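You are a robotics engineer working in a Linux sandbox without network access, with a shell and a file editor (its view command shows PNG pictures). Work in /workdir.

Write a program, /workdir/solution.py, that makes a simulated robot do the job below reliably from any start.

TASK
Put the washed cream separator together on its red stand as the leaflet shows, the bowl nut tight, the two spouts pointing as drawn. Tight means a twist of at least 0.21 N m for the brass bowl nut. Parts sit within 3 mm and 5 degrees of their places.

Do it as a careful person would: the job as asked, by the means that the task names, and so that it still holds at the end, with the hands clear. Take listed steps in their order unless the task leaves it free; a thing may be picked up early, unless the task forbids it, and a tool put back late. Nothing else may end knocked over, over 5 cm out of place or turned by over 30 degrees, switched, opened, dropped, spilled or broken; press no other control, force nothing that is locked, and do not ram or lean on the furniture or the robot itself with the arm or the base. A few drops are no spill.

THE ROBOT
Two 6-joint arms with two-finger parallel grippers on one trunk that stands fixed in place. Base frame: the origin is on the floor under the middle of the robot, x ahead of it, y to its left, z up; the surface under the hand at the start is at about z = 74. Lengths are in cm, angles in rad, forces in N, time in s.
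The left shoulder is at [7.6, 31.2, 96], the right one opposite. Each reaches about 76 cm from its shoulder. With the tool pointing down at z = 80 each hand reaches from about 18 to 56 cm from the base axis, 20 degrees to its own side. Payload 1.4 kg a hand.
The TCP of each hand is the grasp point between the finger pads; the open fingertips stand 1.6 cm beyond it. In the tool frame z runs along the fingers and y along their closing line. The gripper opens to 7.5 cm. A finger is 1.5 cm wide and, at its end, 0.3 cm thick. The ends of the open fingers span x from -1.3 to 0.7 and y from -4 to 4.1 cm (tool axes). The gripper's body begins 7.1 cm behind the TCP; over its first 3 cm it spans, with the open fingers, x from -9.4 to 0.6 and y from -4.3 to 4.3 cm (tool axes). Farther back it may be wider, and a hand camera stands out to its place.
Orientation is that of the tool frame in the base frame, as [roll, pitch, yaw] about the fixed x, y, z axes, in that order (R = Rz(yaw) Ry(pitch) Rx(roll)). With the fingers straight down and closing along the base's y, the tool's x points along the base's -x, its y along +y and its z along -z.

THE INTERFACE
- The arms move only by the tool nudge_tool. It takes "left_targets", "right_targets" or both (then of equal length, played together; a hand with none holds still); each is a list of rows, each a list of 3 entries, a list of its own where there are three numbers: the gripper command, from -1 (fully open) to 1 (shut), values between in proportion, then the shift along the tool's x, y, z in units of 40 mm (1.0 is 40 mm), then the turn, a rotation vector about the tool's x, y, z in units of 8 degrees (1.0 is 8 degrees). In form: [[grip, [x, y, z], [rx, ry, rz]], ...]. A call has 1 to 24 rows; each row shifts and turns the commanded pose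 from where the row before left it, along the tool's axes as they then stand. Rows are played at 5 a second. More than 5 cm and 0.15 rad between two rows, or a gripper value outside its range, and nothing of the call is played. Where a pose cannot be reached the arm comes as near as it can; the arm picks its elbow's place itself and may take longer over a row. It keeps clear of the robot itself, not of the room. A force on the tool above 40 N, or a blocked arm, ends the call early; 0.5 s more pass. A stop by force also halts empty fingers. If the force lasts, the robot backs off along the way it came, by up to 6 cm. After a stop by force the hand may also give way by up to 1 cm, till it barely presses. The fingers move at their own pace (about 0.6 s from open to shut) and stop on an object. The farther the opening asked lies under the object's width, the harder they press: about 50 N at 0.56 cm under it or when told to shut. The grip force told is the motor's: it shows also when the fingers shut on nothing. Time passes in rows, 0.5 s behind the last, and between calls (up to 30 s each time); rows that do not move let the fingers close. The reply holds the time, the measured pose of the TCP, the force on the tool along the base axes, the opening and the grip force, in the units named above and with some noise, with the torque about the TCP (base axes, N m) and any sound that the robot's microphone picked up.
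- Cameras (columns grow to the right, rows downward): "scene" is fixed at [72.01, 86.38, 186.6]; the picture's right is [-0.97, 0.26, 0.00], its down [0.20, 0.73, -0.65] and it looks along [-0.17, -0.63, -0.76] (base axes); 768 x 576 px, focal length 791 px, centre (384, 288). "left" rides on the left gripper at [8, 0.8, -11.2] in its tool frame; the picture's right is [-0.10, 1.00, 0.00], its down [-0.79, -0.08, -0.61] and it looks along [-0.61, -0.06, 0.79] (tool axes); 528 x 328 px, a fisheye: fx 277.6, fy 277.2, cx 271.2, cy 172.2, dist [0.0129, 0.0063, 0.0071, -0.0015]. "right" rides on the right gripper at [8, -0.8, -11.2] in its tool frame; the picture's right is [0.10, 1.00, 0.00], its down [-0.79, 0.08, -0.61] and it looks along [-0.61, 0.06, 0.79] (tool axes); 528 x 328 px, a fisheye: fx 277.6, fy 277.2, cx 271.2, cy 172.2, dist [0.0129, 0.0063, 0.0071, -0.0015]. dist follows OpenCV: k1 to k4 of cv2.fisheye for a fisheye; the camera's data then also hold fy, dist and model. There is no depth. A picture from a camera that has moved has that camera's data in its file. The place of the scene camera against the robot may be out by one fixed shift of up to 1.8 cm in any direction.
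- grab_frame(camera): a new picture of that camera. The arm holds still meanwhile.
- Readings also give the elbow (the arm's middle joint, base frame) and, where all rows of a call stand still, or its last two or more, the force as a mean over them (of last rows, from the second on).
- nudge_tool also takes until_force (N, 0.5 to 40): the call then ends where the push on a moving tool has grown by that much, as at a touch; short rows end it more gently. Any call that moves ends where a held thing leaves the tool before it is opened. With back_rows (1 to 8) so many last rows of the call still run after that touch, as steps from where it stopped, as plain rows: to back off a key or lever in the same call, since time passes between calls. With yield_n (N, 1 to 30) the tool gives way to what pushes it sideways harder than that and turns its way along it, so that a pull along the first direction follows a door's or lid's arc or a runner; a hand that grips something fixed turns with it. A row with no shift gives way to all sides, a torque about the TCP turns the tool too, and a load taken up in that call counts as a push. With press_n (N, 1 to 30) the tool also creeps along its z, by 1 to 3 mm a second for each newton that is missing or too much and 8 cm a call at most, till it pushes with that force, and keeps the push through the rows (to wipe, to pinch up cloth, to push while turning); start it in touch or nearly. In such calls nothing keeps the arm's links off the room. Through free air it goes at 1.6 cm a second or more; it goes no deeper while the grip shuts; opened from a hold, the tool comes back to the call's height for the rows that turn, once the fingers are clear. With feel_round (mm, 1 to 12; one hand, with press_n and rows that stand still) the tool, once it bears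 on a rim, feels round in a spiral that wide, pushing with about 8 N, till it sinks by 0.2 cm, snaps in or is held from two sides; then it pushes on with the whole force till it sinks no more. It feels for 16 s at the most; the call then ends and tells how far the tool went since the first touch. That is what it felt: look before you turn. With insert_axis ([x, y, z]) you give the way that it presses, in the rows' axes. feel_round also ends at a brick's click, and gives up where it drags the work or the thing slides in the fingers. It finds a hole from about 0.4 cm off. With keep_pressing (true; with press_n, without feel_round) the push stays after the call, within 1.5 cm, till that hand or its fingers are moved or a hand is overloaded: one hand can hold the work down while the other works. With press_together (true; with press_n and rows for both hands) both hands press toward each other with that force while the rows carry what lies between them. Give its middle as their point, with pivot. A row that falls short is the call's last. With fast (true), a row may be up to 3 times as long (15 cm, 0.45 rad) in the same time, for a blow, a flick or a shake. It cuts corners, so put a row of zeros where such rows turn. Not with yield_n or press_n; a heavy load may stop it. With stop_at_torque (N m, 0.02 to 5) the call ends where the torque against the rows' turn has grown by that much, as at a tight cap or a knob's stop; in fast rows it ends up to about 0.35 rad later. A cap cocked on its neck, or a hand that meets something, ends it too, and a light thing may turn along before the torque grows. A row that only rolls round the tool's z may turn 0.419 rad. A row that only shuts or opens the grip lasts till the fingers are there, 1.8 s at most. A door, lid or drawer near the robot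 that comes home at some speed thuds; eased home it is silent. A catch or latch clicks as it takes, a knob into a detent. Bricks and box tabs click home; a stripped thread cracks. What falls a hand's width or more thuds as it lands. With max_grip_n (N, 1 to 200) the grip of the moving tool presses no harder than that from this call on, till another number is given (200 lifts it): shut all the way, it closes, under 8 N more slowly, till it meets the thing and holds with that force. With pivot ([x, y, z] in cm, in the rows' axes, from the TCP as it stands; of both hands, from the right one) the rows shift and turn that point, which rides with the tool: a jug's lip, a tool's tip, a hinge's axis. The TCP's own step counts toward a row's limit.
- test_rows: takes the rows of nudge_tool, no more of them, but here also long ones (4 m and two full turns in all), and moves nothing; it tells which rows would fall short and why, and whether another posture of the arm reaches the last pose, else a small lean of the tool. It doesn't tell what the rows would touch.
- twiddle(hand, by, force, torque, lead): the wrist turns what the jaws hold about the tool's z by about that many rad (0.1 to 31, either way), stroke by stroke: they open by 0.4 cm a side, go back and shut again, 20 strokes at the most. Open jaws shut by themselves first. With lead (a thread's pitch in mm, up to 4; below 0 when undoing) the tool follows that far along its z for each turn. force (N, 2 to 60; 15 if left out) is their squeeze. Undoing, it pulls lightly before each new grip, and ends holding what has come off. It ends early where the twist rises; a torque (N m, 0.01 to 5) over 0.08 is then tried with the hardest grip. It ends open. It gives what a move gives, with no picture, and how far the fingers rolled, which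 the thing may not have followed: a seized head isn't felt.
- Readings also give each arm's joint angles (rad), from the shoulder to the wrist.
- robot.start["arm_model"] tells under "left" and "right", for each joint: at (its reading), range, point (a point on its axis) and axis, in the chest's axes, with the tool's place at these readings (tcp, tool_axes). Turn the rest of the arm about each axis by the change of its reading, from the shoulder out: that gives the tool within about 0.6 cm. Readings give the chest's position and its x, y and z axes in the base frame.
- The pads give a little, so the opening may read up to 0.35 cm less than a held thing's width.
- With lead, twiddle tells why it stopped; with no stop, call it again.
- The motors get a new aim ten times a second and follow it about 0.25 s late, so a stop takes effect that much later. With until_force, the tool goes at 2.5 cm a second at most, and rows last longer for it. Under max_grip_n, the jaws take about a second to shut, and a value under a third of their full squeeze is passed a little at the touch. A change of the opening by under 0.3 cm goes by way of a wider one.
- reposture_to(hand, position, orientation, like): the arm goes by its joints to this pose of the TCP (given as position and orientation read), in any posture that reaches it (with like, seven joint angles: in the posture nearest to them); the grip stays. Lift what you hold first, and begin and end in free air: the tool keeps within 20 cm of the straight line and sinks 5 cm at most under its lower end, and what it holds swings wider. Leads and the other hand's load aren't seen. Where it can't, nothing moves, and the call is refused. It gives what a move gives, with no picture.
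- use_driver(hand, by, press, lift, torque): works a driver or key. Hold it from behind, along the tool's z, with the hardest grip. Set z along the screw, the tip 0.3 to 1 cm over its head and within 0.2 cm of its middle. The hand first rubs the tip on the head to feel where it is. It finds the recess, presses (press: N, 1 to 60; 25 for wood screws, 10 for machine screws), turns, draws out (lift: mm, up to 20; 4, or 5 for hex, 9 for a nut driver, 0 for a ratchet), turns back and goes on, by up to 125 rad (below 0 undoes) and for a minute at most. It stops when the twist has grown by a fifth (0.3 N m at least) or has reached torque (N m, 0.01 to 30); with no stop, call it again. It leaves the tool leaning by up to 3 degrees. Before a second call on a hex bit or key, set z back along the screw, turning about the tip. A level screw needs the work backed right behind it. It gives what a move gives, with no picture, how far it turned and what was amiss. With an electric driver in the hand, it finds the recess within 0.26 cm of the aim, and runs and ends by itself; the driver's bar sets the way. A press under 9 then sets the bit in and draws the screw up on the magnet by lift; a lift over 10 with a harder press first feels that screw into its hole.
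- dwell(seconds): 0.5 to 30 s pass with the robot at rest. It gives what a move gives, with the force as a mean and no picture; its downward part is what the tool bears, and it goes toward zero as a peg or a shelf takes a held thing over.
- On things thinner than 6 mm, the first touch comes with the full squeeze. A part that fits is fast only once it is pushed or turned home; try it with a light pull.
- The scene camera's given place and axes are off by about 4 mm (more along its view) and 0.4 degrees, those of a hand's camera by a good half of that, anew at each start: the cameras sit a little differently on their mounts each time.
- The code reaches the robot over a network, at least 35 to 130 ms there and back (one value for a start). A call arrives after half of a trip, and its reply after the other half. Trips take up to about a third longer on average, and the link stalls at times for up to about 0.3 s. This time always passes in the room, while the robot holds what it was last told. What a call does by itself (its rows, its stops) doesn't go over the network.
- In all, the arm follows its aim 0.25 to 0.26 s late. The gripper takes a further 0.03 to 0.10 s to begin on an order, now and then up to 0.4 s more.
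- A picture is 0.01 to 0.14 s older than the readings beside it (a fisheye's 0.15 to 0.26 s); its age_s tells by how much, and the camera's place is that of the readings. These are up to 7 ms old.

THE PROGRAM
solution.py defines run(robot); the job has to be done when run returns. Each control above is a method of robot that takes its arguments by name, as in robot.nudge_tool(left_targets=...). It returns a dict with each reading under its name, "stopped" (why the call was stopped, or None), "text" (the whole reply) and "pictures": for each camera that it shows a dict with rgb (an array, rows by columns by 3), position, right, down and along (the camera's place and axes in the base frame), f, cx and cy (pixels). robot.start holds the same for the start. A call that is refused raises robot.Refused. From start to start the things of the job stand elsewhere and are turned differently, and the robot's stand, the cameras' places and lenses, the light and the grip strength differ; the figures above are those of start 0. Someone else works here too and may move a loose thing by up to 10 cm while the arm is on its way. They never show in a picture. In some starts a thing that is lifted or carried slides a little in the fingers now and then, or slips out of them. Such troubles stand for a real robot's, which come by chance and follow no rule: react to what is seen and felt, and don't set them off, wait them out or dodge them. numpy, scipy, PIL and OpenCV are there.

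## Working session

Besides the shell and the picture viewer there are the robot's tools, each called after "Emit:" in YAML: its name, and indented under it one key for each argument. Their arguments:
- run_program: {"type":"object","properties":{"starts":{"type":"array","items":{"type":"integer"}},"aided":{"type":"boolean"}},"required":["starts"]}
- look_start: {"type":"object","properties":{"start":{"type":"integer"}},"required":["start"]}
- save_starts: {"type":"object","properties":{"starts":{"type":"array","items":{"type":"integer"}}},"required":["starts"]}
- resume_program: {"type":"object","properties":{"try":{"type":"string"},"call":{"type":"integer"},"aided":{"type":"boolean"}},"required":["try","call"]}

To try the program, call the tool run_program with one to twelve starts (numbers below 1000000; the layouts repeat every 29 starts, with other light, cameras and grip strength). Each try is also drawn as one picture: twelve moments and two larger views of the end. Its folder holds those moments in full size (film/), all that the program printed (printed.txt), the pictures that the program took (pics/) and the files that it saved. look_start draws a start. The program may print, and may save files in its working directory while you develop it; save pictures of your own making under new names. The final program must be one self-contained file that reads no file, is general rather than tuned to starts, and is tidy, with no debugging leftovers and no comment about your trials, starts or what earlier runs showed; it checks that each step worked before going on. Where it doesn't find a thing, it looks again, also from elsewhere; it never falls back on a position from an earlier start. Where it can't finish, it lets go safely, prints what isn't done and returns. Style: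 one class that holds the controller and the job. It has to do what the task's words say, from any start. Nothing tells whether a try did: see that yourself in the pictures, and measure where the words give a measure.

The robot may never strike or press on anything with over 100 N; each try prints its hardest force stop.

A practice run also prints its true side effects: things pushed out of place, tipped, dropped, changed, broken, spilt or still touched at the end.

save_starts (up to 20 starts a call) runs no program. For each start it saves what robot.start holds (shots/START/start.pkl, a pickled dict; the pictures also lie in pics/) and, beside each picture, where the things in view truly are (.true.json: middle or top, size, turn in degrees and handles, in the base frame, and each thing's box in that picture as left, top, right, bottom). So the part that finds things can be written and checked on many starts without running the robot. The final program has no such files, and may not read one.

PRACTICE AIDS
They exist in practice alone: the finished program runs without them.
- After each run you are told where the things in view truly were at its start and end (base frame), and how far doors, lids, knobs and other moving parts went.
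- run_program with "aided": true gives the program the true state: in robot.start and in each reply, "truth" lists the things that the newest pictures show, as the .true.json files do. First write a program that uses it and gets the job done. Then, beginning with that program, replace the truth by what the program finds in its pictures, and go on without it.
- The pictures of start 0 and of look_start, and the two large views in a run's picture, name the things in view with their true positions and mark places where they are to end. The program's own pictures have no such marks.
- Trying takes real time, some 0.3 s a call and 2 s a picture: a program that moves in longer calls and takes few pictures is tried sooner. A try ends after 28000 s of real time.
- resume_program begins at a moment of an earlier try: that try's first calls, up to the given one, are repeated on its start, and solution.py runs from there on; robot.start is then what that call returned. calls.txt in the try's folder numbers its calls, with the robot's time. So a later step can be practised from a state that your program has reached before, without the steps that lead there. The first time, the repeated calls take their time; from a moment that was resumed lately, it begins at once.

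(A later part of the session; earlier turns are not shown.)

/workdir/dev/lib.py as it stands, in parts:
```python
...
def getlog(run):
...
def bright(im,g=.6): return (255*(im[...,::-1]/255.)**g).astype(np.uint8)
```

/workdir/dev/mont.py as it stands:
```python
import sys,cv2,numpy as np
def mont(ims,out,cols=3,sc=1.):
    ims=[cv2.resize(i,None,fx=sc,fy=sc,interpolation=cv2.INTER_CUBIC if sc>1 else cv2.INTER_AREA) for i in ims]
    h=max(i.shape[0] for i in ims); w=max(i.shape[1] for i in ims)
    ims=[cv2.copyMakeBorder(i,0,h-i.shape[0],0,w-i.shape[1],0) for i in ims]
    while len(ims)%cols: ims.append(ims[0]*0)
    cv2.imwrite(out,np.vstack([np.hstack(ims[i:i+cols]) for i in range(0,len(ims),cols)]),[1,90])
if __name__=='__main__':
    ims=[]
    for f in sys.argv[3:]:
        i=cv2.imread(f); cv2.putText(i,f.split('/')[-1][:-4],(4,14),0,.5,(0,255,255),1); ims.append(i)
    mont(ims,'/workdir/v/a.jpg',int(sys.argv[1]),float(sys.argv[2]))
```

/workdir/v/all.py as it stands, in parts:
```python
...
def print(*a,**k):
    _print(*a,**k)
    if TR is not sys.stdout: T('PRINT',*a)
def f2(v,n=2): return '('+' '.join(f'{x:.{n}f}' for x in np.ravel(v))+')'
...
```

Emit:
resume_program:
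  try: "036_start18"
  call: 341
  aided: true

```text
start 18: the program ran to its end; ended at 1630 s after 391 calls; force stops 7, the hardest at 71 N; side effects: none; picture: runs/037_start18/film.png
truly, at the start (base frame, cm): bowl base middle [57.7, -36.1, 78.4], turned -136.0 degrees; black sealing ring middle [33.3, -29.5, 75.6], turned -128.0 degrees; disc holder middle [54.8, -46.9, 76.3], turned 150.0 degrees; silver disc middle [56.3, 0.1, 77.7], turned -131.0 degrees; silver disc middle [50.8, -6.2, 77.7], turned -131.0 degrees; silver disc middle [39.8, -18.9, 77.7], turned -131.0 degrees; silver disc middle [62.6, -5.4, 77.7], turned -131.0 degrees; silver disc middle [57.1, -11.7, 77.7], turned -131.0 degrees; silver disc middle [51.6, -18.1, 77.7], turned -131.0 degrees; brass disc middle [45.3, -12.6, 78.2], turned -131.0 degrees; bowl hood middle [66.9, -41.1, 77.0], turned -59.0 degrees; white milk spout middle [78.9, -34.4, 77.3], turned 138.0 degrees; yellow cream spout middle [18.1, -49.7, 76.0], turned -52.0 degrees; blue float chamber middle [42.7, -60.3, 75.8], turned -77.0 degrees; orange float middle [27.2, -39.4, 75.0], turned -66.0 degrees; milk tank middle [29.0, -72.1, 78.2], turned -135.0 degrees
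truly, at the end (base frame, cm): bowl base middle [43.1, -38.9, 86.2], turned 156.0 degrees; black sealing ring middle [43.2, -39.0, 82.8], turned -157.0 degrees; bowl hood middle [43.1, -38.9, 86.1], turned -127.0 degrees; white milk spout middle [78.9, -34.4, 77.3], turned 138.0 degrees; yellow cream spout middle [18.1, -49.7, 76.0], turned -52.0 degrees; blue float chamber middle [42.7, -60.3, 75.8], turned -77.0 degrees; orange float middle [27.2, -39.4, 75.0], turned -66.0 degrees; milk tank middle [29.0, -72.1, 78.2], turned -135.0 degrees; black tank stopper middle [46.9, -24.0, 80.2], turned -135.0 degrees; brass bowl nut middle [43.1, -38.9, 89.7], turned -39.0 degrees; ring rest middle [33.3, -29.5, 74.7], turned -128.0 degrees; peg board middle [51.6, -11.9, 76.5], turned -130.0 degrees; blue cold pack middle [12.4, -75.3, 74.8], turned -51.0 degrees; white mailer left inner wall middle [-3.0, -75.9, 74.1], turned to 0.0 degrees (shut 90.0, open 0.0); white mailer left wall top middle [-5.9, -78.7, 74.1], turned to 0.0 degrees (shut 90.0, open 0.0); green sample flask middle [12.2, -89.0, 74.9], turned -127.0 degrees
truly, parts that move: white mailer left inner wall turns from 90 (shut) to 0 (open) degrees: 0 at the start, 0 to 0 on the way, 0 at the end; white mailer left wall top turns from 90 (shut) to 0 (open) degrees: 0 at the start, 0 to 0 on the way, 0 at the end
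Trying again: the nut does not come tight.
Trying again: the nut does not come tight.
Trying again: the fingers missed the nut.
Traceback (most recent call last):
  File "solution.py", line 2212, in run
    try: job(A)
         ~~~^^^
  File "solution.py", line 2216, in job
    A.tighten()
    ~~~~~~~~~^^
  File "solution.py", line 1978, in tighten
    raise Unfinished("the bowl nut could not be tightened")
<run_path>.Unfinished: the bowl nut could not be tightened

calls 732 real 3890 cpu 10 MB 171
```

```bash
cd /workdir/runs; ls | tail -3; ls 036_start18 | head -40; head -c 1500 036_start18/calls.txt; ls 036_start18/pics | wc -l; df -h /workdir | tail -1
```

```text
036_start60
036_start62
037_start18
calls.txt
ck_0_46.pkl
ck_10_320.pkl
ck_11_341.pkl
ck_1_92.pkl
ck_2_114.pkl
ck_3_139.pkl
ck_4_168.pkl
ck_5_198.pkl
ck_6_226.pkl
ck_7_253.pkl
ck_8_277.pkl
ck_9_299.pkl
film
film.png
log.pkl
pics
printed.txt
solution.py
trace.txt
1 5.6 s nudge_tool
2 9.2 s nudge_tool
3 12.4 s nudge_tool
4 12.5 s grab_frame
5 18.6 s nudge_tool
6 20.2 s nudge_tool
7 20.3 s grab_frame
8 21.9 s nudge_tool
9 22.0 s grab_frame
10 26.1 s nudge_tool
11 26.2 s grab_frame
12 31.6 s nudge_tool
13 34.4 s nudge_tool
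14 34.5 s grab_frame
15 37.1 s nudge_tool
16 37.1 s grab_frame
17 39.7 s nudge_tool
18 39.8 s grab_frame
19 42.5 s nudge_tool
20 42.6 s grab_frame
21 44.3 s nudge_tool
22 54.4 s grab_frame
23 60.2 s nudge_tool
24 60.3 s grab_frame
25 61.6 s nudge_tool
26 64.0 s nudge_tool
27 65.0 s nudge_tool
28 66.2 s nudge_tool
29 68.2 s nudge_tool
30 68.3 s grab_frame
31 68.5 s grab_frame
32 72.0 s nudge_tool
33 72.1 s grab_frame
34 72.4 s grab_frame
35 74.4 s nudge_tool
36 74.5 s grab_frame
37 74.8 s grab_frame
38 76.1 s nudge_tool
39 77.7 s nudge_tool
40 79.3 s nudge_tool
41 79.4 s grab_frame
42 79.7 s grab_frame
43 80.9 s nudge_tool
44 81.0 s grab_frame
45 81.3 s grab_frame
46 83.7 s nudge_tool
47 87.6 s nudge_tool
48 87.7 s grab_frame
49 89.1 s nudge_tool
50 90.3 s nudge_tool
51 92.1 s nudge_tool
52 94.2 s nudge_tool
53 94.2 s grab_frame
54 98.1 s nudge_tool
55 98.2 s grab_frame
56 100.4 s nudge_tool
57 100.5 s grab_frame
58 101.7 s nudge_tool
59 106.1 s nudge_tool
60 107.2 s nudge_tool
61 108.6 s nudge_tool
62 110.2 s nudge_tool
63 115.6 s nudge_tool
64 117.8 s nudge_tool
65 117.9 s grab_frame
66 120.0 s nudge_tool
67 120.1 s grab_frame
68 123.5 s nudge_tool
69 126.2 s nudge_tool
70 126.3 s grab_frame
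71 129.6 s nudge_tool
72 1226
/dev/vda        252G  5.6G   76G   7% /
```

```bash
cd /workdir/runs/037_start18; head -60 trace.txt | cut -c1-230; grep -n "LOOK\|PRINT\|TURNPLAN\| l " trace.txt | sed -n 12,80p | cut -c1-230
```

```text
TURNPLAN cost 8.4 turner right tilt 10 from 84 by 120 | hold tilt 80 askew 2 back 3.3 0.6s
    route risk 0.60 legs 2 top 100 0.1s
342   r travel (17.0 -53.6 100.0) miss (0.02 -0.36 -0.43) (0.9 -0.3 0.3) F(-1 3 -2) Tz-0.02/-0.03 w7.49 g0.1 
    route risk 0.73 legs 3 top 100 0.2s
345   l travel (38.8 -31.6 83.8) miss (0.13 -0.10 -0.15) (-0.1 -0.3 -0.4) F(-3 5 2) Tz0.03/-0.01 w7.5 g0.0 
346 LOOK left ok 10 lost [] True 0.48 nut(43.46 -39.67 90.07) base(43.1 -38.9 81.8) t0 y-148.0
347   l steady_bowl (40.1 -33.8 83.3) miss (-0.05 0.09 -0.37) (0.7 0.4 0.2) F(-4 7 2) Tz0.06/-0.05 w7.5 g0.1 
348 LOOK left ok 10 lost [] True 0.49 nut(43.45 -39.63 90.04) base(43.1 -38.9 81.8) t0 y-148.0
349   l settle (40.1 -33.7 83.3) miss (-0.00 0.05 0.03) (0.1 0.2 0.4) F(1 -1 0) Tz0.0/-0.03 w7.5 g0.0 
350   l steady_bowl (41.8 -36.7 82.7) miss (0.02 0.05 0.00) (-0.1 0.2 -0.2) F(-4 9 3) Tz-0.02/-0.01 w7.5 g0.0 
351   l shut F(-6 10 4) Tz-0.03/0.03 w5.88 g58.8 
    route risk 0.30 legs 2 top 100 0.1s
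354   r travel (43.3 -40.0 95.1) miss (-0.06 -0.02 -0.16) (1.1 -0.2 0.3) F(-0 0 -1) Tz0.02/-0.01 w4.39 g0.1 
355 LOOK right ok 8 lost [] True 0.62 nut(43.47 -39.71 90.06) base(43.2 -38.9 81.8) t0 y-150.0
356   r screw (43.4 -40.0 92.1) miss (0.12 0.09 -0.04) (0.0 -0.2 0.3) F(0 0 2) Tz0.01/-0.03 w4.39 g0.1 
357 LOOK right ok 8 lost [] True 0.62 nut(43.48 -39.74 90.04) base(43.2 -38.9 81.8) t0 y-150.0
358   r shut F(-3 2 -0) Tz0.0/-0.03 w2.85 g59.2 
359   r screw (43.2 -39.5 91.9) miss (0.05 0.08 -0.18) (0.2 0.5 -25.8) F(1 0 3) Tz-0.05/-0.23 w2.85 g59.4 stopped in row 16 (left hand): the force on the tool passed its limit at 62 N (the readings are from after the stop); the co
360   r open F(0 1 -0) Tz0.01/-0.08 w4.45 g0.1 
361   r screw (43.4 -40.1 92.1) miss (-0.04 0.11 0.08) (0.3 0.2 0.3) F(4 -1 0) Tz-0.02/-0.03 w4.45 g0.1 
362   r shut F(-1 -1 -0) Tz0.01/-0.08 w2.87 g58.9 
363   r screw (43.2 -39.5 91.9) miss (0.05 -0.04 -0.12) (0.0 -0.1 -0.6) F(-3 0 1) Tz0.05/-0.04 w2.87 g59.4 
364   r open F(1 -2 1) Tz0.02/0.0 w4.37 g0.1 
365   r screw (43.4 -40.1 92.0) miss (0.05 0.13 -0.07) (0.4 -0.1 0.2) F(-3 0 -1) Tz-0.03/-0.04 w4.37 g0.1 
366   r shut F(4 -2 2) Tz-0.04/0.02 w2.87 g59.2 
367   r screw (43.2 -39.5 91.8) miss (0.07 -0.04 -0.15) (0.0 0.3 -0.8) F(5 -3 5) Tz0.06/0.01 w2.87 g58.3 
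368   r open F(1 0 -0) Tz0.02/0.01 w4.38 g0.0 
369   r screw (43.4 -40.1 92.0) miss (0.09 0.16 -0.01) (0.1 0.1 0.1) F(-3 1 -1) Tz-0.03/-0.03 w4.38 g0.2 
370   r shut F(-4 -0 -0) Tz-0.03/0.0 w2.88 g59.2 
371   r screw (43.2 -39.5 91.8) miss (0.09 -0.13 -0.13) (0.1 -0.0 -0.6) F(2 -1 3) Tz0.05/-0.03 w2.88 g58.9 
372   r open F(-2 -0 1) Tz0.06/0.0 w4.36 g0.1 
373   r screw (43.4 -40.1 91.9) miss (0.08 0.13 -0.07) (0.3 0.0 0.1) F(-5 -0 -0) Tz-0.03/0.02 w4.36 g0.0 
374   r shut F(2 -1 3) Tz-0.02/0.03 w2.85 g59.3 
375   r screw (43.2 -39.5 91.7) miss (0.07 -0.03 -0.18) (-0.1 0.1 -0.5) F(-1 1 5) Tz0.04/0.01 w2.85 g59.1 
376   r open F(2 0 1) Tz0.0/-0.03 w4.47 g0.1 
377   r screw (43.4 -40.1 91.9) miss (0.16 0.08 -0.07) (0.1 0.1 0.3) F(-2 1 -1) Tz-0.02/0.02 w4.47 g0.1 
378   r shut F(3 -2 1) Tz0.02/0.02 w2.83 g59.1 
379   r screw (43.2 -39.5 91.7) miss (0.11 -0.01 -0.15) (0.2 0.1 -0.6) F(1 -0 2) Tz0.08/0.02 w2.83 g59.4 
380   r open F(-2 0 0) Tz0.04/0.01 w4.44 g0.2 
381   r screw (43.4 -40.1 91.8) miss (0.20 0.16 -0.13) (0.2 -0.1 0.1) F(1 -0 0) Tz-0.01/0.0 w4.44 g0.0 
382   r settle (43.4 -40.1 91.8) miss (0.09 0.07 0.02) (0.1 -0.3 -0.0) F(-2 0 0) Tz0.01/-0.01 w4.44 g0.0 
383   r shut F(-3 -1 -0) Tz-0.02/0.05 w2.84 g58.7 
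384   r screw (43.2 -39.5 91.6) miss (0.03 -0.06 -0.06) (-0.1 0.0 -0.8) F(0 -1 2) Tz0.07/0.01 w2.84 g58.9 
385   r open F(-6 0 -2) Tz0.05/0.01 w4.46 g0.0 
386   r screw (43.4 -40.1 91.8) miss (0.33 0.12 -0.01) (0.1 -0.3 0.2) F(2 -1 0) Tz-0.02/-0.01 w4.46 g0.0 
387   r settle (43.4 -40.1 91.8) miss (0.05 0.01 -0.14) (0.1 0.1 -0.0) F(-5 2 -1) Tz-0.03/-0.01 w4.46 g0.1 
388   r shut F(-6 0 -0) Tz0.01/0.03 w2.81 g59.1 
389   r screw (43.2 -39.5 91.6) miss (0.04 0.03 -0.23) (0.2 0.1 -0.9) F(-5 1 2) Tz0.05/0.0 w2.81 g58.7 
390   r open F(1 -0 1) Tz-0.01/-0.01 w4.43 g0.1 
391   r screw (43.4 -40.1 91.7) miss (0.32 0.16 -0.05) (0.2 -0.3 0.2) F(2 0 0) Tz-0.01/0.04 w4.43 g0.1 
392   r settle (43.4 -40.1 91.7) miss (0.16 -0.02 -0.06) (0.1 -0.1 -0.1) F(-3 1 -0) Tz-0.02/0.02 w4.43 g0.1 
393   r shut F(2 -0 3) Tz-0.07/0.02 w2.83 g58.7 
394   r screw (43.2 -39.5 91.5) miss (0.03 -0.04 -0.19) (0.1 0.4 -0.8) F(0 -1 4) Tz0.06/0.01 w2.83 g59.2 
395   r open F(1 0 -0) Tz-0.01/0.02 w4.44 g0.0 
396   r screw (43.4 -40.1 91.7) miss (0.35 0.19 -0.09) (0.2 -0.0 0.3) F(2 -1 0) Tz-0.04/0.02 w4.44 g0.0 
397   r settle (43.4 -40.1 91.7) miss (0.09 0.04 -0.05) (0.0 -0.1 0.0) F(-4 1 -0) Tz-0.01/-0.04 w4.44 g0.1 
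398   r shut F(4 -1 2) Tz-0.03/0.0 w2.82 g58.9 
399   r screw (43.2 -39.5 91.5) miss (0.00 -0.02 -0.13) (-0.1 -0.1 -0.8) F(-5 1 2) Tz0.03/-0.01 w2.82 g59.0 
400   r open F(0 -1 -0) Tz-0.01/-0.01 w4.44 g0.1 
401   r screw (43.4 -40.1 91.6) miss (0.41 0.21 -0.13) (0.1 -0.4 0.2) F(1 -1 1) Tz-0.02/0.02 w4.44 g0.1 
177:518   l open F(1 18 9) Tz-0.61/0.03 w7.37 g0.0 
178:519   l release_bowl (40.7 -28.9 84.9) miss (3.30 2.82 -0.20) (3.2 -4.1 8.4) F(3 -6 -2) Tz-0.02/0.03 w7.48 g0.2 
179:520 LOOK left ok 9 lost ['plug0.12'] None - nut(43.47 -39.66 89.13) base(43.2 -38.9 81.8) t0 y61.0
180:TURNPLAN cost 9.5 turner right tilt 10 from 84 by 120 | hold tilt 80 askew 2 back 3.3 0.5s
182:521   l travel (38.9 -31.7 83.8) miss (0.70 -0.77 -0.84) (-6.6 -3.4 -1.6) F(0 -0 2) Tz-0.03/0.06 w7.48 g0.0 
183:522 LOOK left ok 9 lost ['plug0.17'] None - nut(43.47 -39.65 89.13) base(43.2 -38.9 81.8) t0 y61.0
184:523   l steady_bowl (40.1 -33.8 83.3) miss (-0.02 -0.35 0.44) (-0.1 -0.3 -0.4) F(-0 -0 1) Tz0.02/0.01 w7.48 g0.1 
185:524 LOOK left ok 8 lost ['plug0.07'] None - nut(43.48 -39.65 89.13) base(43.2 -38.9 81.8) t0 y61.0
186:525   l settle (40.1 -33.8 83.3) miss (-0.06 0.16 -0.12) (0.7 0.5 0.3) F(-3 6 3) Tz0.07/0.02 w7.48 g0.0 
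187:526   l settle (40.1 -33.8 83.3) miss (0.07 -0.11 0.48) (-0.8 -0.3 0.2) F(4 -6 -2) Tz0.0/0.06 w7.48 g0.1 
188:527   l settle (40.1 -33.8 83.3) miss (0.04 0.02 0.22) (-0.4 -0.1 0.2) F(-0 1 -1) Tz0.02/0.01 w7.48 g0.2 
189:528   l settle (40.1 -33.8 83.3) miss (-0.05 0.05 -0.02) (-0.1 0.1 -0.1) F(3 -5 -2) Tz-0.03/0.04 w7.48 g0.1 
190:529   l steady_bowl (41.8 -36.8 82.7) miss (-0.10 0.01 -0.19) (0.9 0.3 -0.3) F(-4 8 3) Tz0.02/-0.01 w7.48 g0.1 
191:530   l settle (41.8 -36.8 82.7) miss (-0.03 -0.01 -0.03) (0.4 0.0 -0.0) F(-4 8 1) Tz0.04/0.05 w7.48 g0.1 
192:531   l shut F(-17 29 14) Tz-0.05/-0.02 w4.95 g42.6 stopped in row 1 (left hand): the force on the tool passed its limit at 60 N (the readings are from after the stop); the commanded pose is now the mea
195:535 LOOK right ok 6 lost ['plug0.20'] True 0.62 nut(43.47 -39.75 89.06) base(43.1 -38.9 81.8) t0 y77.0
197:537 LOOK right ok 7 lost ['plug0.17'] True 0.54 nut(43.46 -39.81 89.10) base(43.1 -38.9 81.8) t0 y77.0
357:PRINT Trying again: the nut does not come tight.
362:702   l open F(0 19 7) Tz-0.29/-0.03 w7.38 g0.1 
363:703   l release_bowl (40.5 -29.0 84.9) miss (3.30 2.45 0.46) (2.9 -4.1 8.2) F(2 -5 -2) Tz-0.05/0.02 w7.48 g0.0 
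364:704 LOOK left ok 9 lost ['plug0.10'] None - nut(43.49 -39.70 89.13) base(43.2 -38.9 81.8) t0 y-126.0
365:TURNPLAN cost 9.9 turner right tilt 10 from 85 by 120 | hold tilt 80 askew 2 back 3.3 0.5s
367:705   l travel (38.9 -31.7 83.8) miss (0.39 -0.47 -0.33) (-4.0 0.3 -0.6) F(0 0 2) Tz0.02/0.02 w7.48 g0.1 
368:706 LOOK left ok 9 lost ['plug0.18'] None - nut(43.50 -39.70 89.12) base(43.2 -38.9 81.8) t0 y-126.0
369:707   l steady_bowl (40.1 -33.8 83.3) miss (-0.02 -0.07 0.12) (0.1 0.4 -0.0) F(1 -2 2) Tz-0.01/0.02 w7.48 g0.0 
370:708 LOOK left ok 8 lost ['plug0.07'] None - nut(43.50 -39.69 89.12) base(43.2 -38.9 81.8) t0 y-126.0
371:709   l steady_bowl (41.8 -36.8 82.7) miss (-0.11 0.11 0.11) (0.5 0.1 0.2) F(4 -7 -1) Tz0.03/0.03 w7.48 g0.0 
372:710   l settle (41.8 -36.8 82.7) miss (-0.00 0.01 0.04) (0.4 0.0 0.3) F(5 -8 -3) Tz-0.01/0.0 w7.48 g0.1 
373:711   l shut F(-18 30 16) Tz0.07/-0.03 w5.08 g54.2 stopped in row 1 (left hand): the force on the tool passed its limit at 62 N (the readings are from after the stop); the commanded pose is now the mea
376:715 LOOK right ok 7 lost ['plug0.11'] True 0.57 nut(43.37 -39.43 89.40) base(43.1 -38.6 81.5) t5 y-127.0
378:717 LOOK right ok 7 lost ['plug0.17'] True 0.43 nut(43.39 -39.32 89.27) base(43.1 -38.6 81.5) t5 y-127.0
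386:PRINT Trying again: the fingers missed the nut.
391:730   l open F(-2 24 11) Tz-0.8/0.0 w7.34 g0.1 
392:731   l release_bowl (40.6 -28.9 84.9) miss (2.93 2.29 0.27) (3.4 -3.1 7.1) F(3 -6 -2) Tz0.02/0.0 w7.47 g0.0 
393:732 LOOK left ok 9 lost ['plug0.11'] None - nut(43.53 -39.74 89.21) base(43.1 -38.9 81.8) t0 y156.0
405:PRINT Traceback (most recent call last):
416:PRINT calls 732 real 3890 cpu 10 MB 171
```

```bash
cd /workdir/dev; cat > z6.py <<'E'
from lib import *
L=getlog('037_start18')
for i in list(range(8,30))+list(range(60,180,9))+[189,190,191,192,195,200]:
    n,k,r,_=L[i]
    if n=='grab_frame': continue
    print(i+341,list(k)[0][0],f2(r['left_position']),f2(r['left_joint angles']),f2(r['left_wrist_force'],0),r['left_width'],r['left_grip_force'],f2(r['left_ft_torque']),'R',r['right_ft_torque'][2],(r['stopped'] or '')[:60])
print(L[18][2]['text'])
print(L[190][2]['text'][-900:])
ims=[bright(L[k][2]['pictures'][L[k][1]['camera']]['rgb']) for k in (7,14,16,179,194,196)]
cv2.imwrite('../v/z18.png',np.vstack([np.hstack(ims[i:i+2]) for i in (0,2,4)]))
E
python z6.py | cut -c1-420; sed -n 60,178p ../runs/037_start18/trace.txt | grep -v "open\|settle" | grep "g5" | grep screw | cut -c1-200
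```

```text
349 l (39.83 -33.36 84.11) (1.09 1.23 0.00 1.09 -0.58 1.62 0.03) (1 -1 0) 7.5 0.0 (-0.03 -0.01 0.00) R -0.03 
350 l (41.59 -36.44 83.58) (1.09 1.46 0.00 0.64 -0.35 1.63 0.03) (-4 9 3) 7.5 0.0 (-0.04 0.00 -0.02) R -0.01 
351 l (41.52 -36.35 83.35) (1.09 1.45 0.00 0.64 -0.34 1.63 0.03) (-6 10 4) 5.88 58.8 (-0.18 -0.04 -0.03) R 0.03 
352 l (41.55 -36.33 83.34) (1.09 1.45 0.00 0.64 -0.34 1.63 0.03) (-2 4 4) 5.88 59.4 (-0.12 -0.02 -0.03) R 0.0 stopped in row 3 (left hand): the force on the tool changed 
353 r (41.55 -36.32 83.33) (1.09 1.45 0.00 0.64 -0.34 1.63 0.03) (-4 7 3) 5.88 58.6 (-0.11 0.00 -0.07) R -0.01 
354 r (41.55 -36.32 83.33) (1.09 1.45 0.00 0.64 -0.34 1.63 0.03) (-3 6 4) 5.88 58.4 (-0.08 0.04 -0.01) R 0.02 
356 r (41.55 -36.32 83.33) (1.09 1.45 0.00 0.64 -0.34 1.63 0.03) (-3 8 4) 5.88 58.9 (-0.07 -0.02 -0.03) R 0.01 
358 r (41.55 -36.32 83.33) (1.09 1.45 0.00 0.64 -0.34 1.63 0.03) (-4 7 3) 5.88 58.5 (-0.12 0.02 -0.03) R 0.0 
359 r (41.38 -35.85 83.16) (1.09 1.43 0.00 0.64 -0.26 1.64 0.04) (-15 29 15) 5.03 44.7 (-0.35 -0.07 -0.23) R -0.05 stopped in row 16 (left hand): the force on the tool passed 
360 r (41.24 -35.71 83.27) (1.09 1.42 0.00 0.65 -0.23 1.65 0.04) (-8 12 10) 4.85 51.2 (-0.08 0.04 -0.08) R 0.01 
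361 r (41.23 -35.72 83.27) (1.09 1.42 0.00 0.65 -0.23 1.65 0.04) (-7 14 10) 4.85 50.5 (-0.10 0.06 -0.03) R -0.02 
362 r (41.23 -35.71 83.27) (1.09 1.42 0.00 0.65 -0.23 1.65 0.04) (-8 14 10) 4.85 50.4 (-0.06 0.03 -0.08) R 0.01 
363 r (41.22 -35.72 83.27) (1.09 1.42 0.00 0.65 -0.23 1.65 0.04) (-8 14 10) 4.85 50.4 (-0.13 0.06 -0.04) R 0.05 
364 r (41.22 -35.72 83.27) (1.09 1.42 0.00 0.65 -0.23 1.65 0.04) (-9 14 10) 4.85 50.0 (-0.11 0.06 0.00) R 0.02 
365 r (41.22 -35.72 83.27) (1.09 1.42 0.00 0.65 -0.23 1.65 0.04) (-9 15 10) 4.85 50.9 (-0.14 0.04 -0.04) R -0.03 
366 r (41.22 -35.72 83.27) (1.09 1.42 0.00 0.65 -0.23 1.65 0.04) (-10 16 10) 4.85 50.7 (-0.12 0.04 0.02) R -0.04 
367 r (41.22 -35.72 83.26) (1.09 1.42 0.00 0.65 -0.23 1.65 0.04) (-8 14 9) 4.85 50.4 (-0.05 0.07 0.01) R 0.06 
368 r (41.22 -35.72 83.26) (1.09 1.42 0.00 0.65 -0.23 1.65 0.04) (-10 16 10) 4.85 50.9 (-0.12 0.02 0.01) R 0.02 
369 r (41.22 -35.72 83.27) (1.09 1.42 0.00 0.65 -0.23 1.65 0.04) (-10 15 10) 4.85 50.2 (-0.12 0.01 -0.03) R -0.03 
370 r (41.22 -35.72 83.27) (1.09 1.42 0.00 0.65 -0.23 1.65 0.04) (-10 16 10) 4.85 50.7 (-0.16 0.05 0.00) R -0.03 
401 r (41.23 -35.72 83.26) (1.09 1.42 0.00 0.64 -0.23 1.65 0.04) (-11 18 11) 4.85 50.9 (-0.15 -0.02 0.02) R -0.02 
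410 r (41.23 -35.72 83.26) (1.09 1.42 0.00 0.64 -0.22 1.65 0.04) (-11 17 11) 4.85 50.6 (-0.18 -0.04 0.04) R -0.02 
419 r (41.22 -35.73 83.26) (1.09 1.42 0.00 0.64 -0.23 1.65 0.04) (-10 17 11) 4.85 50.5 (-0.09 0.07 0.04) R 0.01 
428 r (41.23 -35.72 83.26) (1.09 1.42 0.00 0.64 -0.22 1.65 0.04) (-10 17 10) 4.85 50.6 (-0.18 0.02 -0.06) R 0.03 
437 r (41.23 -35.72 83.26) (1.09 1.42 0.00 0.64 -0.22 1.65 0.04) (-10 18 10) 4.85 50.1 (-0.15 0.01 0.04) R 0.06 
446 r (41.11 -34.68 83.30) (1.10 1.38 0.00 0.66 -0.13 1.68 0.02) (-7 12 12) 0.0 39.2 (0.01 -0.02 0.01) R -0.05 
455 r (41.90 -34.63 83.45) (1.09 1.39 0.00 0.65 -0.15 1.70 0.03) (1 6 3) 0.0 39.7 (0.00 -0.01 0.03) R 0.0 
464 r (42.04 -34.60 83.53) (1.09 1.39 0.00 0.65 -0.16 1.70 0.03) (1 4 2) 0.0 40.3 (-0.02 0.01 0.07) R 0.05 
473 r (41.98 -34.65 83.49) (1.09 1.39 0.00 0.65 -0.16 1.70 0.03) (1 3 1) 0.0 39.4 (-0.06 -0.02 0.07) R 0.02 
482 r (41.94 -34.66 83.47) (1.09 1.39 0.00 0.65 -0.16 1.70 0.03) (0 4 2) 0.0 40.0 (-0.06 0.00 0.03) R -0.02 
491 r (41.98 -34.68 83.52) (1.09 1.39 0.00 0.65 -0.16 1.70 0.03) (2 3 1) 0.0 40.5 (-0.05 -0.05 0.12) R -0.04 
500 r (42.05 -34.63 83.51) (1.09 1.39 0.00 0.65 -0.16 1.70 0.03) (1 3 2) 0.0 39.9 (-0.04 -0.04 0.06) R 0.12 
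509 r (42.01 -34.64 83.50) (1.09 1.39 0.00 0.65 -0.16 1.70 0.03) (1 3 1) 0.0 40.0 (-0.08 -0.04 0.06) R 0.01 
518 l (44.21 -32.67 83.77) (1.07 1.38 0.00 0.65 -0.11 1.80 -0.01) (1 18 9) 7.37 0.0 (-0.30 0.26 -0.61) R 0.03 
530 l (41.64 -36.32 83.64) (1.09 1.45 0.00 0.66 -0.37 1.62 0.03) (-4 8 1) 7.48 0.1 (-0.01 -0.03 0.04) R 0.05 
531 l (41.31 -35.82 83.19) (1.09 1.42 0.00 0.67 -0.28 1.65 0.04) (-17 29 14) 4.95 42.6 (-0.29 -0.07 -0.05) R -0.02 stopped in row 1 (left hand): the force on the tool passed i
532 l (41.18 -35.71 83.27) (1.09 1.41 0.00 0.66 -0.25 1.65 0.04) (-5 8 8) 4.82 52.0 (-0.09 0.00 0.04) R 0.02 stopped in row 3 (left hand): the force on the tool passed i
533 r (41.17 -35.71 83.27) (1.09 1.41 0.00 0.66 -0.25 1.65 0.04) (-8 12 9) 4.82 52.4 (-0.03 0.01 0.03) R -0.02 
536 r (41.17 -35.71 83.28) (1.09 1.41 0.00 0.67 -0.25 1.65 0.04) (-8 11 8) 4.82 52.0 (-0.05 0.02 0.03) R 0.03 
541 r (41.74 -34.62 83.44) (1.10 1.38 0.00 0.67 -0.17 1.71 0.01) (-0 7 4) 0.0 45.0 (0.05 0.02 0.03) R -0.04 
time_s: 595.8
left_position: [41.38, -35.85, 83.16]
left_orientation: [-3.065, 1.328, 2.203]
left_wrist_force: [-15.4, 29.1, 14.6]
left_ft_torque: [-0.35, -0.07, -0.23]
left_width: 5.03
left_grip_force: 44.7
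left_joint angles: [1.091, 1.429, 0.0, 0.641, -0.258, 1.642, 0.037]
left_elbow: [19.19, 4.85, 99.77]
right_position: [42.94, -39.02, 92.17]
right_orientation: [-3.128, 0.215, 2.724]
right_wrist_force: [0.8, 0.3, 2.9]
right_ft_torque: [0.04, 0.01, -0.05]
right_width: 2.85
right_grip_force: 59.4
right_joint angles: [-0.237, 0.401, 0.0, 1.557, 0.974, 1.623, 0.178]
right_elbow: [17.91, -32.9, 120.48]
right joints allow a turn about the tool's z of: [1.92, -2.269]
chest position: [-0.06, 0.11, 96.0]
chest axes: [[1.0, 0.0, 0.0009], [0.0, 1.0, -0.0013], [-0.0009, 0.0013, 1.0]]
stops so far: 1, the hardest at 62 N
stopped in row 16 (left hand): the force on the tool passed its limit at 62 N (the readings are from after the stop); the commanded pose is now the measured one
8.32, 2.65]
left_ft_torque: [-0.29, -0.07, -0.05]
left_width: 4.95
left_grip_force: 42.6
left_joint angles: [1.093, 1.422, 0.0, 0.665, -0.281, 1.648, 0.042]
left_elbow: [18.9, 4.96, 99.67]
right_position: [15.78, -53.88, 100.66]
right_orientation: [-3.107, 0.171, 2.026]
right_wrist_force: [0.4, -0.3, 0.6]
right_mean force: [-0.34, 0.26, -0.43]
right_ft_torque: [0.0, 0.01, -0.02]
right_width: 7.48
right_grip_force: 0.0
right_joint angles: [-1.157, -0.04, 0.0, 1.745, 1.265, 1.599, -0.04]
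right_elbow: [6.53, -30.85, 122.36]
left joints allow a turn about the tool's z of: [2.094, -1.92]
chest position: [-0.07, 0.1, 95.99]
chest axes: [[1.0, 0.0, 0.0008], [0.0, 1.0, -0.0011], [-0.0008, 0.0011, 1.0]]
stops so far: 3, the hardest at 71 N
stopped in row 1 (left hand): the force on the tool passed its limit at 60 N (the readings are from after the stop); the commanded pose is now the measured one
404   r screw (43.2 -39.5 91.4) miss (0.06 -0.01 -0.16) (-0.1 0.2 -0.8) F(-3 0 3) Tz0.08/-0.05 w2.79 g58.9 
409   r screw (43.2 -39.5 91.4) miss (-0.01 -0.03 -0.14) (0.1 0.0 -0.9) F(1 -0 5) Tz0.09/0.02 w2.82 g58.8 
414   r screw (43.2 -39.5 91.3) miss (-0.02 0.02 -0.14) (0.2 0.2 -0.6) F(3 -2 5) Tz0.06/0.03 w2.83 g58.6 
419   r screw (43.2 -39.5 91.3) miss (0.03 -0.01 -0.24) (0.4 0.4 -0.8) F(1 -0 5) Tz0.01/0.04 w2.81 g58.6 
424   r screw (43.2 -39.5 91.2) miss (0.04 -0.07 -0.17) (-0.0 0.1 -0.7) F(-4 0 2) Tz0.06/-0.03 w2.86 g58.5 
429   r screw (43.2 -39.5 91.2) miss (0.00 -0.01 -0.10) (-0.1 0.2 -0.8) F(3 -1 3) Tz0.06/0.02 w2.82 g58.4 
434   r screw (43.2 -39.5 91.1) miss (-0.05 0.01 -0.11) (0.0 0.1 -0.4) F(3 -0 4) Tz0.06/-0.04 w2.83 g59.2 
439   r screw (43.2 -39.5 91.1) miss (0.03 -0.01 -0.14) (0.2 0.4 -0.3) F(-5 0 2) Tz0.05/-0.03 w2.83 g58.9 
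444   r screw (43.2 -39.5 91.0) miss (0.23 0.43 -0.27) (0.4 -0.0 -65.1) F(-2 2 2) Tz0.06/-0.15 w2.82 g59.3 stopped in row 10 (right hand): the torque grew by the amount asked; the commanded pose is no
448   r screw (43.2 -39.5 91.0) miss (0.03 -0.07 -0.21) (-0.0 0.3 -1.4) F(2 -0 5) Tz0.13/0.11 w2.82 g59.1 
452   r screw (43.2 -39.5 91.0) miss (0.14 -0.03 -0.16) (0.0 -0.2 -0.9) F(-4 0 2) Tz0.09/0.08 w2.89 g58.7 
456   r screw (43.2 -39.5 91.0) miss (0.21 -0.12 -0.13) (-0.2 -0.1 -0.8) F(4 -0 4) Tz0.08/0.09 w2.87 g59.1 
460   r screw (43.2 -39.5 91.0) miss (0.16 -0.09 -0.22) (0.0 -0.2 -1.2) F(-4 1 3) Tz0.11/0.12 w2.86 g59.4 
465   r screw (43.2 -39.5 91.0) miss (0.10 0.00 -0.22) (-0.1 0.0 -1.2) F(-3 1 4) Tz0.15/0.02 w2.88 g59.1 
470   r screw (43.2 -39.5 91.0) miss (0.09 -0.03 -0.23) (-0.1 0.1 -0.7) F(1 -1 6) Tz0.16/0.04 w2.89 g58.9 
475   r screw (43.2 -39.5 91.0) miss (0.15 0.01 -0.28) (0.1 -0.1 -1.3) F(4 -1 7) Tz0.1/0.05 w2.86 g58.6 
480   r screw (43.2 -39.5 91.0) miss (0.10 0.03 -0.24) (0.0 -0.1 -1.1) F(3 -0 6) Tz0.1/0.07 w2.85 g59.2 
485   r screw (43.2 -39.5 91.0) miss (0.10 -0.01 -0.26) (0.0 -0.4 -1.4) F(-6 0 4) Tz0.15/0.11 w2.79 g58.2 
490   r screw (43.2 -39.5 91.0) miss (0.05 0.02 -0.11) (-0.0 -0.1 -0.7) F(-5 1 0) Tz0.15/0.11 w2.84 g59.0 
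495   r screw (43.2 -39.5 91.0) miss (0.07 -0.06 -0.18) (-0.1 -0.1 -0.9) F(-5 -0 2) Tz0.1/0.09 w2.83 g59.5 
500   r screw (43.2 -39.5 91.0) miss (0.09 -0.10 -0.17) (-0.1 0.0 -1.3) F(2 -0 5) Tz0.12/0.06 w2.85 g58.9 
505   r screw (43.2 -39.5 91.0) miss (0.12 0.04 -0.24) (-0.0 0.1 -1.2) F(-1 0 4) Tz0.12/0.11 w2.89 g59.2 
510   r screw (43.2 -39.5 91.0) miss (0.06 -0.16 -0.12) (0.0 0.1 -0.8) F(-4 0 2) Tz0.08/0.04 w2.88 g58.7 
```

```bash
cd /workdir/runs; for d in 036_*; do echo $d $(tail -1 $d/calls.txt) $(tail -1 $d/printed.txt) "| nut at" $(grep "STEP nut\|STEP white" $d/trace.txt | head -2| awk '{print $NF}'); done; grep -h "shut" 036_*/trace.txt 035_*/trace.txt | grep "w6\.[5-9]\|w7" | grep "g[4-6][0-9]" | awk '{print $(NF-1)}' | sort | tr '\n' ' '
```

```text
036_start13 970 1535.6 s grab_frame calls 970 real 3035 cpu 86 MB 354 | nut at 569 947
036_start18 418 739.5 s grab_frame calls 418 real 1509 cpu 39 MB 302 | nut at 524
036_start20 772 1307.6 s grab_frame calls 772 real 2837 cpu 57 MB 332 | nut at 605 1011
036_start22 780 1322.7 s grab_frame calls 780 real 2770 cpu 62 MB 300 | nut at 573 989
036_start23 840 1377.3 s grab_frame calls 840 real 3006 cpu 64 MB 342 | nut at 606 1019
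036_start24 831 1342.7 s grab_frame calls 831 real 2844 cpu 57 MB 323 | nut at 608 1024
036_start25 747 1223.7 s grab_frame calls 747 real 2601 cpu 61 MB 297 | nut at 512 894
036_start27 720 1265.6 s grab_frame calls 720 real 2707 cpu 54 MB 351 | nut at 550 926
036_start46 982 1572.5 s grab_frame calls 982 real 3251 cpu 71 MB 360 | nut at 552 983
036_start58 724 1234.1 s grab_frame calls 724 real 2600 cpu 59 MB 325 | nut at 555 952
036_start60 709 1180.8 s grab_frame calls 709 real 2407 cpu 56 MB 345 | nut at 531 855
036_start62 747 1265.5 s grab_frame calls 747 real 2727 cpu 56 MB 304 | nut at 594 988
w6.69 w6.7 w6.71 w6.72 w6.75 w6.75 w6.79 w6.82 w6.85 w6.85 w6.86 w6.89 w6.89 w6.9 
```

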